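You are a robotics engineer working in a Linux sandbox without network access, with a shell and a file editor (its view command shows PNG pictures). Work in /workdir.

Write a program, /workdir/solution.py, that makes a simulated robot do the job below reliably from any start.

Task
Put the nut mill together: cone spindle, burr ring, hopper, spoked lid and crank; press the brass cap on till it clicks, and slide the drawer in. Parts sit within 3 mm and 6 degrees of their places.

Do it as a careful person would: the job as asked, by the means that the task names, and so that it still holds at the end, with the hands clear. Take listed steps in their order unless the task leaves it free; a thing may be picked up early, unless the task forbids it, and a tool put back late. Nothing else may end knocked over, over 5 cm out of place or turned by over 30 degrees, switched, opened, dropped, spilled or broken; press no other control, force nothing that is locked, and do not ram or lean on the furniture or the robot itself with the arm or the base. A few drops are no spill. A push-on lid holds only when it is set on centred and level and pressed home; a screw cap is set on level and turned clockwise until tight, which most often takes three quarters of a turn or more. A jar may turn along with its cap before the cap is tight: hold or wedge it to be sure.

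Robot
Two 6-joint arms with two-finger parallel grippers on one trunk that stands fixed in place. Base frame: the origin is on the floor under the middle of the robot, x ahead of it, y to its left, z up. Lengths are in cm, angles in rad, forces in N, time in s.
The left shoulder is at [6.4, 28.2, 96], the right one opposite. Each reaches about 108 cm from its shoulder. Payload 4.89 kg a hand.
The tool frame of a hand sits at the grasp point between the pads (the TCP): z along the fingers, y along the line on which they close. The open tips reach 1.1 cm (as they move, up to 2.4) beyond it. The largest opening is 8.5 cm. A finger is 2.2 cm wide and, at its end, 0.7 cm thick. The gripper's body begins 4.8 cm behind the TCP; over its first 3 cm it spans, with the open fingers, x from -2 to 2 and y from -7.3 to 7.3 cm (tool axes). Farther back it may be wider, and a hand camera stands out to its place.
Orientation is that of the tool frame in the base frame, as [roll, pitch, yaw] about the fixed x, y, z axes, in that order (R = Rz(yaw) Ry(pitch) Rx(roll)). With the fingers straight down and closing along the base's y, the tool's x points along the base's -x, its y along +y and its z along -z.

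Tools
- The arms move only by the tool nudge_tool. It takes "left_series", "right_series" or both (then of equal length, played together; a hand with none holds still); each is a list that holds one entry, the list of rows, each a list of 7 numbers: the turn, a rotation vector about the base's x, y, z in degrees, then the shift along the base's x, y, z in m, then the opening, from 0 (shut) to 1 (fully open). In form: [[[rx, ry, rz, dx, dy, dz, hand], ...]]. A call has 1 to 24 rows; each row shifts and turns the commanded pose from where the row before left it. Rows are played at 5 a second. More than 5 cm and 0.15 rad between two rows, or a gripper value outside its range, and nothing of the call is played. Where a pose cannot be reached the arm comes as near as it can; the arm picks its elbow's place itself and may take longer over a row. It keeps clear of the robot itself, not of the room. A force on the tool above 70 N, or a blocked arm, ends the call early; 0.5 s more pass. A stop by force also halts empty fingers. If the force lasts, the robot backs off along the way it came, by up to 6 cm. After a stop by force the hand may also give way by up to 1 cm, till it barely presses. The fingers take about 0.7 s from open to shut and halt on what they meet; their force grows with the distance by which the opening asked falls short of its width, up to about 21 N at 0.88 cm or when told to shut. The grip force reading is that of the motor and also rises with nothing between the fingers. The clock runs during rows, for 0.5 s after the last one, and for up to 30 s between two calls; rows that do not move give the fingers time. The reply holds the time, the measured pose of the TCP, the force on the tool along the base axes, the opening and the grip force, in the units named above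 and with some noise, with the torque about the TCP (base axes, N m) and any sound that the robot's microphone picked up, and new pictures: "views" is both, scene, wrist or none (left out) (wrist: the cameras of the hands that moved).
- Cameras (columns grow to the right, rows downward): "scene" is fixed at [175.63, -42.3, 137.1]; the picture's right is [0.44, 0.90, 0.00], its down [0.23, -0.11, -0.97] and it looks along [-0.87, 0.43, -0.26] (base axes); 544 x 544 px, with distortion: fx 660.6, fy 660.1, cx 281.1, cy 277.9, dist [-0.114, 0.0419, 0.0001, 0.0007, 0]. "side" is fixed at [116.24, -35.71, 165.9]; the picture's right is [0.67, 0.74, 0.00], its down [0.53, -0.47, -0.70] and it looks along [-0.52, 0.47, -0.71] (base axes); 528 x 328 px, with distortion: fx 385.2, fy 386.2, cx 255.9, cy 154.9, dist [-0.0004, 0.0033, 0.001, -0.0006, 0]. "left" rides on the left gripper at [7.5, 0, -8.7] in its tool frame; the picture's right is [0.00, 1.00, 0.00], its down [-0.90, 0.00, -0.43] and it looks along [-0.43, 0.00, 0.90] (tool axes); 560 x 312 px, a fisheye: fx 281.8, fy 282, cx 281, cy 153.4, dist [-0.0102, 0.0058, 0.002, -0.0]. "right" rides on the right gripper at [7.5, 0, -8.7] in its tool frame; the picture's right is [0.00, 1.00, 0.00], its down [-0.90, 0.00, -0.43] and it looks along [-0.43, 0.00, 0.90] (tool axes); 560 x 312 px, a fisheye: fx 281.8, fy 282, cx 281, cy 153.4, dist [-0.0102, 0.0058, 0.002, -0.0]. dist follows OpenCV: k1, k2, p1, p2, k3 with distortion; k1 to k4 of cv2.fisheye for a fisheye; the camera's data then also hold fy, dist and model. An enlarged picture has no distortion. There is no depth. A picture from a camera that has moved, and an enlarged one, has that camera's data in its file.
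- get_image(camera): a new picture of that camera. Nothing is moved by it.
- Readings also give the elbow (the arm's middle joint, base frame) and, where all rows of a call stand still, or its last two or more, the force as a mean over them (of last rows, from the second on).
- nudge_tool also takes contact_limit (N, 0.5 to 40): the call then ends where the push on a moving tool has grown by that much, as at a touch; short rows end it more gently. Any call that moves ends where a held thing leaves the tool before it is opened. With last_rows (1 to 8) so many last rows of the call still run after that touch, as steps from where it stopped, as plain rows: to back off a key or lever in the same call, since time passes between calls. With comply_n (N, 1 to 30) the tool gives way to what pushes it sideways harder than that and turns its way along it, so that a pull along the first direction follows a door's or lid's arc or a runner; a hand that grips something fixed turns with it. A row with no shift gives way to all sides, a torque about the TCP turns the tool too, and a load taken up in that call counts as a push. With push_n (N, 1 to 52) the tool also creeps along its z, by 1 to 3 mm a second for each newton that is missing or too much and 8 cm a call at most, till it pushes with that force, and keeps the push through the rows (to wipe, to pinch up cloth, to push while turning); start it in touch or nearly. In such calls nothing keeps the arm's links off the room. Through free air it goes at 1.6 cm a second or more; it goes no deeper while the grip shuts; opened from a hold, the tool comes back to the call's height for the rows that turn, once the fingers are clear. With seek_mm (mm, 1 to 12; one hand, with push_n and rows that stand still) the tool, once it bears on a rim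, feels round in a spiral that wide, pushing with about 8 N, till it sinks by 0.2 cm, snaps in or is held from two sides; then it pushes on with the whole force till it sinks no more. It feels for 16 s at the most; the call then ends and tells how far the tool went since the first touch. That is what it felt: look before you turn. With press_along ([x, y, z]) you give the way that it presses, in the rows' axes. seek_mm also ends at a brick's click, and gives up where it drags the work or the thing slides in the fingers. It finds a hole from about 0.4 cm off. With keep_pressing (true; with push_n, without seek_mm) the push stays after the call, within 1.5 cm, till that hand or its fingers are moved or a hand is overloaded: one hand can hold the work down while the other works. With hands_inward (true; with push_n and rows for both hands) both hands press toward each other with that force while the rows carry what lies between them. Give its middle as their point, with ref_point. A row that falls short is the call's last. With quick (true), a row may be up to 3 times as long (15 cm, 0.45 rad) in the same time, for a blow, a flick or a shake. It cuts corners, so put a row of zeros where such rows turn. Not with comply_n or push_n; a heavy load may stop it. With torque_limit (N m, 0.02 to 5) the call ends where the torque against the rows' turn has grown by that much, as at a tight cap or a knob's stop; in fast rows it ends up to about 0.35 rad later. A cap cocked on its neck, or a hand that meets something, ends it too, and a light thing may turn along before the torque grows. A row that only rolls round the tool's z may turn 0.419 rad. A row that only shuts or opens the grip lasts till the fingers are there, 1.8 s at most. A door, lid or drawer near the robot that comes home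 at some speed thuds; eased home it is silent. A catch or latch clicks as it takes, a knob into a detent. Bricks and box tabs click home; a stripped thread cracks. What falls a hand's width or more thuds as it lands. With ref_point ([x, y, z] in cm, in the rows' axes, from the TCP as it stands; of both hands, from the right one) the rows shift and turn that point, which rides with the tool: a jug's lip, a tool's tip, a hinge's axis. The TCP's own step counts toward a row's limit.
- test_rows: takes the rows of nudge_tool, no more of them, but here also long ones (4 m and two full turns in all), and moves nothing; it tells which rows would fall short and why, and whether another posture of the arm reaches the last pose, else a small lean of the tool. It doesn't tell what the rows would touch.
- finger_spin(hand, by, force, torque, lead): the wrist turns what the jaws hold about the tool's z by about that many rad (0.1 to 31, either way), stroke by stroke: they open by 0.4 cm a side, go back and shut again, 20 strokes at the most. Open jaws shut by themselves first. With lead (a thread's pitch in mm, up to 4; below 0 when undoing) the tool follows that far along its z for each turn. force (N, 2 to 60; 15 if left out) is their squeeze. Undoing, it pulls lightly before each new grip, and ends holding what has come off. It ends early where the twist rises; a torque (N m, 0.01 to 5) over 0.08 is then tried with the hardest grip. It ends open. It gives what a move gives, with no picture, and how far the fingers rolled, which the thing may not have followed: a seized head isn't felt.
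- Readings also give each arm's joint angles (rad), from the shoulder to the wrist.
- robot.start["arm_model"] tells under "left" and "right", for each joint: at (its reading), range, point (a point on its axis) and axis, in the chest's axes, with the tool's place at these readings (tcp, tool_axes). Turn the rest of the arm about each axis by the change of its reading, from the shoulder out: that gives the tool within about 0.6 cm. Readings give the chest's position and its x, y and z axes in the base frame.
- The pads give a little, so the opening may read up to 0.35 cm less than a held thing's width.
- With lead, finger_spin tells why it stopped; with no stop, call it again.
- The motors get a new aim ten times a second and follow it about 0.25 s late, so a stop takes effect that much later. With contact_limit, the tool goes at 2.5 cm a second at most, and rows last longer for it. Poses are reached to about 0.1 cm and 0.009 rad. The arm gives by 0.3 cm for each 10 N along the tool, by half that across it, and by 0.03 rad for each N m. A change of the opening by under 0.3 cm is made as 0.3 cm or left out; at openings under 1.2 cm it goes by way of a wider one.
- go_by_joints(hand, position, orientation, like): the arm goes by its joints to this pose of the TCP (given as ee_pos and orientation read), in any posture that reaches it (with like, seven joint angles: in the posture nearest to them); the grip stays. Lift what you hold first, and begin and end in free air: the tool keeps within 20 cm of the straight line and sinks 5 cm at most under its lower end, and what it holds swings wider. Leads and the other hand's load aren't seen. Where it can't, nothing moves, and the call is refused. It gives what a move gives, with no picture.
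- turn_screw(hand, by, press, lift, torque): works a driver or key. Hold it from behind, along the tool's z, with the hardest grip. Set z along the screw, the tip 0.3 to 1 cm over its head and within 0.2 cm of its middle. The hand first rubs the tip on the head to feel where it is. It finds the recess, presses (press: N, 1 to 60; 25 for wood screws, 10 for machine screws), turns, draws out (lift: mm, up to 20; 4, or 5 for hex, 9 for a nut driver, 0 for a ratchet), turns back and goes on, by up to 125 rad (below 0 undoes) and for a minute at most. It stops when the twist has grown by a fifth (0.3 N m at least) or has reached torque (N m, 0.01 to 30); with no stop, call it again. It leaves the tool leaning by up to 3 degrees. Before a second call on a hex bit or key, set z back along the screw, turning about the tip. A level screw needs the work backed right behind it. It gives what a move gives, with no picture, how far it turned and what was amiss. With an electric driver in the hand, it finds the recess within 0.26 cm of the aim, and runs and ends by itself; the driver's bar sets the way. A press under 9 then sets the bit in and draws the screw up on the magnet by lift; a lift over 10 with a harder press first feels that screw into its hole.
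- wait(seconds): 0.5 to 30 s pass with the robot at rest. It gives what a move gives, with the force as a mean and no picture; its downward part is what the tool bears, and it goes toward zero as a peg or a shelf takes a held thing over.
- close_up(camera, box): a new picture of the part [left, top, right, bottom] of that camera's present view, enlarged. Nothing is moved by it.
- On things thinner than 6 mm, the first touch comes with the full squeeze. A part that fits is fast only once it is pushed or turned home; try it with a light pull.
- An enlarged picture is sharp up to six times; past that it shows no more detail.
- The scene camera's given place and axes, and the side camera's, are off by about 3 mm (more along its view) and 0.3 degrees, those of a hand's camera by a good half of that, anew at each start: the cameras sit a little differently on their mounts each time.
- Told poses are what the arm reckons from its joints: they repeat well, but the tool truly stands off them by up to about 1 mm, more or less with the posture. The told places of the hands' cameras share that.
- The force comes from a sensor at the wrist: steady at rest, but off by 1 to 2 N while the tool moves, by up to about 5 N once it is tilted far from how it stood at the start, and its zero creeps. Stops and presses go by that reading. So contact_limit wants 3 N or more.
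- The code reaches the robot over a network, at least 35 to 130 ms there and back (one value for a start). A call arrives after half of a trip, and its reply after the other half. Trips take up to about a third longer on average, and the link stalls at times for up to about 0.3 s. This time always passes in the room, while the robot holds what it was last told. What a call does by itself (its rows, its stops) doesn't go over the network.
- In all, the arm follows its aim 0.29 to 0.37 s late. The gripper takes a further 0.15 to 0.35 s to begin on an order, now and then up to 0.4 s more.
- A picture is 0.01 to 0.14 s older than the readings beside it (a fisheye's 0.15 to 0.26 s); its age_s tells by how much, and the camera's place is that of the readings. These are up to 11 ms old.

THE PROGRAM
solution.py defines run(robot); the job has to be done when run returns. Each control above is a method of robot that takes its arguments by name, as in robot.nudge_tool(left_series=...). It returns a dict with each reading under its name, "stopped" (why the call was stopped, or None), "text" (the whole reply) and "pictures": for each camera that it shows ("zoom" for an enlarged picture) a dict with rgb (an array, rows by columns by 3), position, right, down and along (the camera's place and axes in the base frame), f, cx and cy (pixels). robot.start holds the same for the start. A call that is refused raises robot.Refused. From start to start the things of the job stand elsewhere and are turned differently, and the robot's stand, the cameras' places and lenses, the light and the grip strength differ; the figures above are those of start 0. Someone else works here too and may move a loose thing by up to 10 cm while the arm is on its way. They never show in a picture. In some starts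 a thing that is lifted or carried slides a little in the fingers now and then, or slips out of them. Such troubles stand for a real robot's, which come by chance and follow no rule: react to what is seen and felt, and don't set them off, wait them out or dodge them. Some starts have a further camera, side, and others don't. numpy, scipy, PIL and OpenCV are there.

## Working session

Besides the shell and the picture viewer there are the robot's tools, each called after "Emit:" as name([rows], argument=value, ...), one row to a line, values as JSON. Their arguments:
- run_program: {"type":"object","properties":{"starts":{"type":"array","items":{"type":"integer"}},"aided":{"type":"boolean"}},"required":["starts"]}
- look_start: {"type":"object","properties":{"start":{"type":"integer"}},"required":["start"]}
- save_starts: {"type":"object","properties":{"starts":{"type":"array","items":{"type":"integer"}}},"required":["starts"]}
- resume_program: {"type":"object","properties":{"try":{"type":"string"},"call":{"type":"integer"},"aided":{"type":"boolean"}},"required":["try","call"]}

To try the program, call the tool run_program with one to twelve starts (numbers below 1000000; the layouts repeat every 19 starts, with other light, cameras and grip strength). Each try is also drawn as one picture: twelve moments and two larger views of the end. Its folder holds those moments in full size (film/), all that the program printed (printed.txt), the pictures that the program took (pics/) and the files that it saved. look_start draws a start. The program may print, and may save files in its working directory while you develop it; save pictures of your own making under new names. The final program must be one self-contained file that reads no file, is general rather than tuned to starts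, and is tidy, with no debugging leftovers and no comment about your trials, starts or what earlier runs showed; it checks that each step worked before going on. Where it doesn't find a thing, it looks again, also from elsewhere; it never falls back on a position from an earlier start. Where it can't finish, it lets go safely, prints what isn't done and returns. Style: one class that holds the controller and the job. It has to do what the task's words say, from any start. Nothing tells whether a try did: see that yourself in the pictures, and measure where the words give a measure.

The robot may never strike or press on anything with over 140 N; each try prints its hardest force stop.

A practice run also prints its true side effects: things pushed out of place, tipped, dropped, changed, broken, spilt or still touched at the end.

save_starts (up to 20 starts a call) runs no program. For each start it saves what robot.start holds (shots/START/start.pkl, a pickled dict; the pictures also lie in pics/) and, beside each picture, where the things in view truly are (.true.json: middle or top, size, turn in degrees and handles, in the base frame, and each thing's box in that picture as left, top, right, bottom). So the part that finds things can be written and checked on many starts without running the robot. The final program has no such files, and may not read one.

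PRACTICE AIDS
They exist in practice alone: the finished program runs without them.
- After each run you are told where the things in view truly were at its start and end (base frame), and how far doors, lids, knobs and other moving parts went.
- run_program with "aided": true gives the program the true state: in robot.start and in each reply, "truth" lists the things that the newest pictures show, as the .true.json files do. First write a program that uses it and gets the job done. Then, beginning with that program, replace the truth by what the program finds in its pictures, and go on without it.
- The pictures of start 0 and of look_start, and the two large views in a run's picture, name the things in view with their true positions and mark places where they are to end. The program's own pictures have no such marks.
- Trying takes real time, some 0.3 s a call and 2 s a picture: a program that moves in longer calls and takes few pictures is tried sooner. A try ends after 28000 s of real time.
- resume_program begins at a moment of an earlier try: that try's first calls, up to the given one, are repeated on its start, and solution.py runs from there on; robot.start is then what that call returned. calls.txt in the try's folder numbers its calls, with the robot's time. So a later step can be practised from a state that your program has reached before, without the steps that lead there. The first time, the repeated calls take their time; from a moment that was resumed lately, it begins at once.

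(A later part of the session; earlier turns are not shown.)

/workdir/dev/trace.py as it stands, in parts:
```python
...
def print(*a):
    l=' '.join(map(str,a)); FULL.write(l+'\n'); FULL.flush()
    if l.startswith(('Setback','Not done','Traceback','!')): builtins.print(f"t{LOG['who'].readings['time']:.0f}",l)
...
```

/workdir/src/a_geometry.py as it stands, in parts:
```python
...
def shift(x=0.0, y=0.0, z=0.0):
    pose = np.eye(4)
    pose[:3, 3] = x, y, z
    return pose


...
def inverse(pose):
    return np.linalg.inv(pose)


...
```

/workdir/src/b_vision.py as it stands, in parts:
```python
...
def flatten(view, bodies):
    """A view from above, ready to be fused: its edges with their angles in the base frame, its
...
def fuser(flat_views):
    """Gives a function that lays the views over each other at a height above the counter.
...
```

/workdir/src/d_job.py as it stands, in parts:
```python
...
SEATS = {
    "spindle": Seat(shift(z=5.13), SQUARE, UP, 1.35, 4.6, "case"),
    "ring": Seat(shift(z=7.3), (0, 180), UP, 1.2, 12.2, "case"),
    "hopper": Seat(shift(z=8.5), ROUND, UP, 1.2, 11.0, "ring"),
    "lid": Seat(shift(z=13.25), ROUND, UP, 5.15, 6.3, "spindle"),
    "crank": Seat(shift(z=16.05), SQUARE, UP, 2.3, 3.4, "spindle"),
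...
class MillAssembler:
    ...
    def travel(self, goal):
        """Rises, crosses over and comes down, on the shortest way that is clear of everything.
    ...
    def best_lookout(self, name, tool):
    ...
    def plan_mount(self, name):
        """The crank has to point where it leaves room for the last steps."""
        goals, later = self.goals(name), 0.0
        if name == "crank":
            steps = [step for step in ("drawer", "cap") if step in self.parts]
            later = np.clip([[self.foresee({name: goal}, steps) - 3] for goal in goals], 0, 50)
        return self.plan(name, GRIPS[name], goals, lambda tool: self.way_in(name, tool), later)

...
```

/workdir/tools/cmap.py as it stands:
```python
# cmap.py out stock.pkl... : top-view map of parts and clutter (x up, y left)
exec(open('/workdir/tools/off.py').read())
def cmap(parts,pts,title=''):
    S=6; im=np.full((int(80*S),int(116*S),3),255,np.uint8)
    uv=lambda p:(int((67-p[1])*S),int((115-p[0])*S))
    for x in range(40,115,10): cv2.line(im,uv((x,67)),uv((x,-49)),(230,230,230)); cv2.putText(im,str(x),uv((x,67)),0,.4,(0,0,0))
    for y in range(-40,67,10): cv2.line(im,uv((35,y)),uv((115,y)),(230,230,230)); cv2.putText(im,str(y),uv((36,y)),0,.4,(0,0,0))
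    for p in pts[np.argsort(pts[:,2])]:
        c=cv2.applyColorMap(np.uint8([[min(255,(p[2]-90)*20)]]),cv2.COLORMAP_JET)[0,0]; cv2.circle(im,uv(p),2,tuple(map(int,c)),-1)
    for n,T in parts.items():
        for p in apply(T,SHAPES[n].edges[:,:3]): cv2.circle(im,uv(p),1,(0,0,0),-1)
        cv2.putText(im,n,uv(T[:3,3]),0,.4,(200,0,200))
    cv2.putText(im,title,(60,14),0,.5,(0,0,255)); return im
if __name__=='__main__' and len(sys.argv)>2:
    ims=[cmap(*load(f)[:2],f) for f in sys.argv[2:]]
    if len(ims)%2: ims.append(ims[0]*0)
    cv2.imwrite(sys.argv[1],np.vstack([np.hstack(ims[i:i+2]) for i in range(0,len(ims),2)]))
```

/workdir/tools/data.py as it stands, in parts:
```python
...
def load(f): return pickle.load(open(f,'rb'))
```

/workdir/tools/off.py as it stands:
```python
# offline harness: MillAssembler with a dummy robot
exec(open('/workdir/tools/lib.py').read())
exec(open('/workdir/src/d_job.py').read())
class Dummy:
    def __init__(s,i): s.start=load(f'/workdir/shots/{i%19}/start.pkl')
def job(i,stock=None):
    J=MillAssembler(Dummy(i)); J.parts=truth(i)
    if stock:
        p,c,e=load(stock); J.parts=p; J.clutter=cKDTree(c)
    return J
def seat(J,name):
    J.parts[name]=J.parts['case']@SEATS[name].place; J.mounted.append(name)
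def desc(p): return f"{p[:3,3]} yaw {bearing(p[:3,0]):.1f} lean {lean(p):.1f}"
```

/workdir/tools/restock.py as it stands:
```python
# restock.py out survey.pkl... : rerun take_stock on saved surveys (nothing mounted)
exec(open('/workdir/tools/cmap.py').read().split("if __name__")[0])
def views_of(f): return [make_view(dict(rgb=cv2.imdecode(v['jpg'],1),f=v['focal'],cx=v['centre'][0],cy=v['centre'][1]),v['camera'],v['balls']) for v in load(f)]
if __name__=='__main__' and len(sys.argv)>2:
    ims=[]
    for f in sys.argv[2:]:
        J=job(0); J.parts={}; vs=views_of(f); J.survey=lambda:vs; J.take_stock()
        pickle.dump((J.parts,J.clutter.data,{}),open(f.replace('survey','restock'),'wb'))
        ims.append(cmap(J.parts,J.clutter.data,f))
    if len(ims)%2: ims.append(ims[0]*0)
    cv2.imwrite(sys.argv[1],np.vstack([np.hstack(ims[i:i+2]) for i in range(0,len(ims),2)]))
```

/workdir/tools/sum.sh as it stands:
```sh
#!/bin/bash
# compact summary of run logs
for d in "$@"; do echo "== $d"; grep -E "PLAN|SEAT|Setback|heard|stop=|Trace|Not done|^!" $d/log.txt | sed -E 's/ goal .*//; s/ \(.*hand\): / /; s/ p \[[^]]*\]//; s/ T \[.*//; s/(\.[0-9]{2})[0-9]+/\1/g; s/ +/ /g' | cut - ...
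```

Emit:
run_program(starts=[0,1,6,8])

```text
start 0: the program ran to its end; ended at 587 s after 241 calls; force stops 0; side effects: none; picture: runs/016_start0/film.png
truly, at the start (base frame, cm): nut mill case middle [77.4, 12.2, 94.2], turned 154.0 degrees; cone spindle middle [80.7, 29.7, 97.1], turned -103.0 degrees; burr ring middle [85.3, -11.2, 91.2], turned 180.0 degrees; hopper middle [71.7, -3.0, 92.7], turned -90.0 degrees; spoked lid middle [70.2, -16.5, 91.3], turned 57.0 degrees; crank middle [71.1, 29.6, 92.0], turned 109.0 degrees; mill drawer middle [74.5, 49.8, 92.2], turned 117.0 degrees; brass cap middle [91.2, 15.6, 90.9], turned 156.0 degrees; spindle block middle [80.7, 29.7, 90.9], turned -103.0 degrees
truly, at the end (base frame, cm): nut mill case middle [77.7, 12.3, 94.2], turned -146.0 degrees; cone spindle middle [77.7, 12.3, 101.7], turned 125.0 degrees; burr ring middle [85.3, -11.2, 91.2], turned 180.0 degrees; hopper middle [71.7, -3.0, 92.7], turned -90.0 degrees; spoked lid middle [70.2, -16.5, 91.3], turned 57.0 degrees; crank middle [71.1, 29.6, 92.0], turned 109.0 degrees; mill drawer middle [74.5, 49.8, 92.2], turned 117.0 degrees; brass cap middle [91.2, 15.6, 90.9], turned 156.0 degrees
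truly, parts that move: kitchen scale tare button slides from 0 (shut) to 2 (open) mm: -0 at the start, -0 to -0 on the way, -0 at the end
t294 Setback: the arm was stopped on its way.
t438 Setback: the arm was stopped on its way.
t578 Setback: the arm was stopped on its way.

start 1: the program ran to its end; ended at 778 s after 337 calls; force stops 0; side effects: none; picture: runs/016_start1/film.png
truly, at the start (base frame, cm): nut mill case middle [80.0, 14.3, 94.2], turned -84.0 degrees; cone spindle middle [82.6, 30.9, 97.1], turned -104.0 degrees; burr ring middle [66.4, 19.2, 91.2], turned 50.0 degrees; hopper middle [79.7, -3.1, 92.7], turned 77.0 degrees; spoked lid middle [73.0, -18.2, 91.3], turned -28.0 degrees; crank middle [68.5, 33.0, 92.0], turned 77.0 degrees; mill drawer middle [75.3, 51.5, 92.2], turned 61.0 degrees; brass cap middle [76.5, 37.8, 90.9], turned -138.0 degrees
truly, at the end (base frame, cm): nut mill case middle [80.0, 14.3, 94.2], turned -84.0 degrees; cone spindle middle [79.9, 14.4, 101.7], turned 97.0 degrees; burr ring middle [80.0, 14.3, 98.5], turned -84.0 degrees; hopper middle [79.9, 14.4, 101.2], turned -159.0 degrees; spoked lid middle [79.9, 14.4, 104.6], turned -78.0 degrees; crank middle [79.3, 18.6, 107.7], turned 97.0 degrees; mill drawer middle [75.3, 51.5, 92.2], turned 61.0 degrees; brass cap middle [91.0, 16.0, 91.0], turned -154.0 degrees
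truly, parts that move: kitchen scale tare button slides from 0 (shut) to 2 (open) mm: -0 at the start, -0 to -0 on the way, -0 at the end
t266 Setback: the ring slipped out of the fingers.
t654 Setback: the cap slipped out of the fingers.
t753 Setback: no hand can take the cap to its place.

start 6: the program ran to its end; ended at 435 s after 189 calls; force stops 0; side effects: none; picture: runs/016_start6/film.png
truly, at the start (base frame, cm): nut mill case middle [82.5, 4.7, 94.2], turned -89.0 degrees; cone spindle middle [83.7, 23.7, 97.1], turned -76.0 degrees; burr ring middle [70.3, -4.0, 91.2], turned 49.0 degrees; hopper middle [87.9, -16.2, 92.7], turned 84.0 degrees; spoked lid middle [73.5, -19.3, 91.3], turned -147.0 degrees; crank middle [78.3, 41.3, 92.0], turned -93.0 degrees; mill drawer middle [70.9, 24.3, 92.2], turned 23.0 degrees; brass cap middle [93.0, 6.9, 90.9], turned 21.0 degrees
truly, at the end (base frame, cm): nut mill case middle [82.5, 4.7, 94.2], turned -89.0 degrees; cone spindle middle [83.7, 23.7, 97.1], turned -76.0 degrees; burr ring middle [70.3, -4.0, 91.2], turned 49.0 degrees; hopper middle [87.9, -16.2, 92.7], turned 84.0 degrees; spoked lid middle [73.5, -19.3, 91.3], turned -147.0 degrees; crank middle [78.3, 41.3, 92.0], turned -93.0 degrees; mill drawer middle [70.9, 24.3, 92.2], turned 23.0 degrees; brass cap middle [93.0, 6.9, 90.9], turned 21.0 degrees
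truly, parts that move: kitchen scale tare button slides from 0 (shut) to 2 (open) mm: -0 at the start, -0 to -0 on the way, -0 at the end
t154 Setback: the arm was stopped on its way.
t290 Setback: the arm was stopped on its way.
t427 Setback: the arm was stopped on its way.

start 8: the program ran to its end; ended at 794 s after 325 calls; force stops 0; side effects: mill crank on the floor; picture: runs/016_start8/film.png
truly, at the start (base frame, cm): nut mill case middle [75.7, -3.6, 94.2], turned 93.0 degrees; cone spindle middle [80.5, 15.8, 97.1], turned -61.0 degrees; burr ring middle [61.8, -1.5, 91.2], turned 138.0 degrees; hopper middle [77.8, -21.8, 92.7], turned -17.0 degrees; spoked lid middle [64.1, -18.4, 91.3], turned 170.0 degrees; crank middle [67.1, 25.3, 92.0], turned 124.0 degrees; mill drawer middle [66.2, 11.2, 92.2], turned 97.0 degrees; brass cap middle [59.7, 34.4, 90.9], turned -179.0 degrees
truly, at the end (base frame, cm): nut mill case middle [75.6, -3.5, 94.2], turned 14.0 degrees; cone spindle middle [75.6, -3.5, 101.7], turned -76.0 degrees; burr ring middle [75.6, -3.5, 98.5], turned -166.0 degrees; hopper middle [75.6, -3.6, 101.2], turned 22.0 degrees; spoked lid middle [75.6, -3.5, 104.6], turned 6.0 degrees; crank middle [21.5, -10.3, 3.2], turned -54.0 degrees; mill drawer middle [66.2, 11.2, 92.2], turned 97.0 degrees; brass cap middle [59.7, 34.4, 90.9], turned -179.0 degrees
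truly, parts that move: kitchen scale tare button slides from 0 (shut) to 2 (open) mm: -0 at the start, -0 to -0 on the way, -0 at the end
t494 Setback: the crank slipped out of the fingers.
t639 Setback: the crank is not where it was.
t785 Setback: the crank is not where it was.
```

```bash
cd /workdir && for i in 0 6; do grep -B3 "Setback" runs/016_start$i/log.txt | cut -c1-190 | head -8; done; for i in 1 8; do grep -B6 "slipped" runs/016_start$i/log.txt | cut -c1-210; done; python3 - <<'EOF'
import pickle
for i in (0,1,8,13):
    s=pickle.load(open(f'/workdir/shots/{i}/start.pkl','rb')); print(i,[k for k in s if k not in('pictures','text','arm_model')][-8:])
EOF
```

```text
SEAT spindle [ 0.01  0.05 -0.01] 0.2423924211241362
PLAN ring t278 left head -0->19 tilt 35 cost 2.0 goal [77.65 12.13 97.31] yaw 124.3 lean 0.0
   t294 [10.0] stop=fell short p [ 72.02   7.6  105.07] off [-9.57 13.98  3.26] F [1.6, -2.3, 1.5] T [0.19, 0.11, 0.05] op 7.0
Setback: the arm was stopped on its way.
--
   cap [91.32 15.47 90.  ] yaw 0.0 lean 0.0
PLAN ring t398 left head -0->19 tilt 35 cost 2.0 goal [77.65 12.13 97.31] yaw 124.3 lean 0.0
   t438 [10.0] stop=fell short p [ 71.96   7.65 105.03] off [-9.63 14.02  3.22] F [1.2, -2.5, 1.5] T [0.21, 0.08, 0.02] op 7.0
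   cap [93.    6.82 90.  ] yaw 0.0 lean 0.0
   spindle [83.69 23.64 90.5 ] yaw 13.6 lean 0.0
   t154 [10.0] stop=fell short p [ 64.85  -7.08 105.91] off [-2.49 -7.06  1.21] F [1.3, 0.1, 0.7] T [0.05, 0.15, -0.12] op 8.52
Setback: the arm was stopped on its way.
--
   cap [92.98  6.83 90.  ] yaw 0.0 lean 0.0
   spindle [83.68 23.65 90.5 ] yaw 13.7 lean 0.0
   t290 [10.0] stop=fell short p [ 64.83  -7.09 105.98] off [-2.5  -7.07  1.28] F [0.9, -0.8, 0.0] T [0.11, 0.13, -0.14] op 8.52
   fit013 case sup 0.94 [79.96 14.19 89.89] yaw -173.8 lean 0.0 d [ 0.02 -0.03  0.  ] r [-0.   -0.   -0.01]
   fit014 spindle sup 0.91 [79.97 14.15 95.02] yaw -84.4 lean 0.3 d [-0.   -0.01  0.03] r [-0.22 -0.04 -0.51]
SEAT spindle [-0.01  0.05  0.  ] 0.3410983473888869
PLAN ring t241 left head 65->-69 tilt 35 cost 2.0 goal [79.96 14.19 97.19] yaw 6.2 lean 0.0
   fit015 ring sup 0.99 [66.55 19.22 89.92] yaw 140.1 lean 0.0 d [ 0.16  0.29 -0.08] r [ 0.   -0.    0.24]
   fit016 ring sup 0.95 [66.54 19.21 89.89] yaw 140.1 lean 0.0 d [-0.01 -0.01 -0.03] r [ 0. -0.  0.]
Setback: the ring slipped out of the fingers.
--
   fit047 crank sup 0.82 [ 79.87  14.35 105.78] yaw 96.8 lean 5.2 d [-0.07  0.11 -0.03] r [-4.67 -1.99  0.72]
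SEAT crank [ 0.06 -0.16 -0.14] 5.245066994355338
PLAN cap t628 left head 135->21 tilt 25 cost 2.4 goal [ 79.97  14.22 107.39] yaw -113.5 lean 0.0
   fit048 cap sup 0.93 [76.55 37.94 89.94] yaw -0.0 lean 0.0 d [ 0.05  0.33 -0.06] r [-0.   -0.    0.01]
   fit049 cap sup 1.00 [76.54 37.96 89.92] yaw -0.0 lean 0.0 d [-0.    0.01 -0.02] r [0. 0. 0.]
   fit050 cap sup 0.98 [76.66 38.1  92.87] yaw 0.4 lean 0.7 d [ 0.14  0.13 -0.06] r [0.58 0.37 0.39]
Setback: the cap slipped out of the fingers.
   fit042 lid sup 0.87 [ 75.58  -3.29 103.22] yaw -179.7 lean 0.3 d [-0.02  0.03  0.03] r [-0.17 -0.32  0.  ]
SEAT lid [-0.1   0.01  0.08] 0.33478524630382706
PLAN crank t455 right head -11->60 tilt 25 cost 3.2 goal [ 75.6   -3.37 105.95] yaw -164.6 lean 0.0
   fit043 crank sup 0.92 [69.43 21.99 90.02] yaw 124.1 lean 0.0 d [0.07 0.32 0.02] r [-0.    0.    0.23]
   fit044 crank sup 0.98 [69.41 22.   90.05] yaw 124.0 lean 0.0 d [-0.02  0.01  0.04] r [-0.   -0.   -0.11]
   fit045 crank sup 0.96 [69.39 22.1  92.83] yaw 123.6 lean 0.4 d [-0.01  0.12 -0.13] r [-0.22  0.15 -0.34]
Setback: the crank slipped out of the fingers.
0 ['right_contact_force', 'right_wrist_torque', 'right_opening', 'right_finger_force', 'right_joint angles', 'right_elbow', 'chest position', 'chest axes']
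1 ['right_contact_force', 'right_wrist_torque', 'right_opening', 'right_finger_force', 'right_joint angles', 'right_elbow', 'chest position', 'chest axes']
8 ['right_contact_force', 'right_wrist_torque', 'right_opening', 'right_finger_force', 'right_joint angles', 'right_elbow', 'chest position', 'chest axes']
13 ['right_contact_force', 'right_wrist_torque', 'right_opening', 'right_finger_force', 'right_joint angles', 'right_elbow', 'chest position', 'chest axes']
```

```bash
cd /workdir && awk '$2>636 && $2<660' runs/016_start1/calls.txt | tr '\n' ';'; echo; awk '$2>478 && $2<500' runs/016_start8/calls.txt| tr '\n' ';'; echo;  awk '$2>140 && $2<160' runs/016_start6/calls.txt| tr '\n' ';'; cat > /tmp/t3.py <<'EOF'
exec(open('/workdir/tools/off.py').read())
def replay(i,run,n,name,stock):
    A=load(f'{run}/fit{n:03d}.pkl')
    J=job(i,f'{run}/{stock}'); J.hand='left' if i==1 else 'right'
    for m,p in A['bodies']: J.parts[m]=p
    J.mounted=list(SEATS)[:list(SEATS).index(name)]
    J.parts[name]=shift(z=90-A['out'][2,3])@A['out']; p=J.plan_mount(name); print(p.hand)
    J.aim=A['tool'];J.held=name;J.in_hand=inverse(A['tool'])@A['out'];J.readings[J.hand+'_opening']=2.2
    def play(route,**k):
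        print(k,[tuple(np.round((T@J.in_hand)[:3,3]).astype(int).tolist()) for T in route[::2]])
    J.play=play
    J.travel(J.best_lookout(name,p.goal@inverse(J.in_hand)))
replay(1,'runs/016_start1',50,'cap','stock2.pkl')
replay(8,'runs/016_start8',45,'crank','stock1.pkl')
EOF
python3 /tmp/t3.py
```

```text
270 639.0 s nudge_tool;271 640.0 s nudge_tool;272 640.0 s close_up;273 643.1 s nudge_tool;274 644.7 s nudge_tool;275 646.2 s nudge_tool;276 646.3 s close_up;277 648.8 s nudge_tool;278 650.6 s nudge_tool;279 650.6 s close_up;280 654.5 s nudge_tool;281 657.4 s nudge_tool;
197 479.0 s nudge_tool;198 479.1 s close_up;199 484.1 s nudge_tool;200 493.9 s nudge_tool;201 496.9 s nudge_tool;
68 143.4 s nudge_tool;69 148.9 s nudge_tool;70 150.9 s nudge_tool;71 154.2 s nudge_tool;72 155.3 s nudge_tool;73 159.6 s nudge_tool;left
{} [(77, 38, 93), (77, 36, 94)]
{'contact_limit': 10.0} [(77, 34, 96), (78, 31, 98), (79, 27, 101), (80, 23, 104), (81, 19, 107), (82, 15, 109), (82, 15, 109)]
right
{} [(69, 22, 94), (69, 21, 96), (69, 18, 97), (68, 16, 97)]
{'contact_limit': 10.0} [(68, 14, 97), (67, 12, 98), (66, 9, 99), (66, 6, 99), (65, 4, 100), (65, 1, 100), (64, -1, 101), (63, -4, 101), (63, -6, 102)]
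{} [(63, -8, 102), (62, -10, 103), (61, -13, 103), (61, -15, 104), (60, -18, 104), (60, -20, 105), (59, -23, 105), (58, -26, 106), (58, -28, 107), (61, -24, 107), (64, -19, 108), (68, -14, 108), (71, -10, 109)]
{'contact_limit': 10.0} [(73, -7, 109), (75, -5, 109)]
```

```bash
cd /workdir
cat > /tmp/t4.py <<'EOF'
exec(open('/workdir/tools/restock.py').read().split("if __name__=='__main__' and len(sys.argv)>2:\n    ims=[]")[0])
ims=[]
for i in (0,1,6,8):
    vs=views_of(f'runs/016_start{i}/survey1.pkl')
    L=fuser([flatten(v,[]) for v in vs])(0.0)
    c=L.colours; rgbv=np.dstack([c[...,1],0*c[...,0],-c[...,0]]); im=np.clip(150*np.exp(rgbv),0,255).astype(np.uint8)
    e=np.clip(np.linalg.norm(L.edges,axis=2)*400,0,255).astype(np.uint8)
    f=lambda a:np.ascontiguousarray(np.swapaxes(a,0,1)[::-1,::-1])
    ims.append(np.hstack([f(im),f(cv2.cvtColor(e,cv2.COLOR_GRAY2BGR))]))
    print(i,[c[int((y+48)/.2),int((x-36)/.2)] for x,y in ((42,0),(50,20),(85,-25),(75,58))])
cv2.imwrite('/tmp/o.png',cv2.resize(np.vstack([np.hstack(ims[:2]),np.hstack(ims[2:])]),None,fx=.75,fy=.75,interpolation=cv2.INTER_AREA))
EOF
python3 /tmp/t4.py; python3 tools/cmap.py /tmp/o2.png runs/016_start{0,1,6,8}/stock1.pkl
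```

```text
0 [array([-0.2 , -0.21], dtype=float32), array([-0.25, -0.23], dtype=float32), array([-0.26, -0.26], dtype=float32), array([-0.13, -0.21], dtype=float32)]
1 [array([-0.24, -0.24], dtype=float32), array([-0.3 , -0.26], dtype=float32), array([-0.29, -0.31], dtype=float32), array([-0.23, -0.3 ], dtype=float32)]
6 [array([-0.21, -0.19], dtype=float32), array([-0.27, -0.22], dtype=float32), array([-0.07, -0.11], dtype=float32), array([-0.19, -0.23], dtype=float32)]
8 [array([-0.18, -0.18], dtype=float32), array([-0.25, -0.22], dtype=float32), array([-0.04, -0.13], dtype=float32), array([-0.14, -0.26], dtype=float32)]
```

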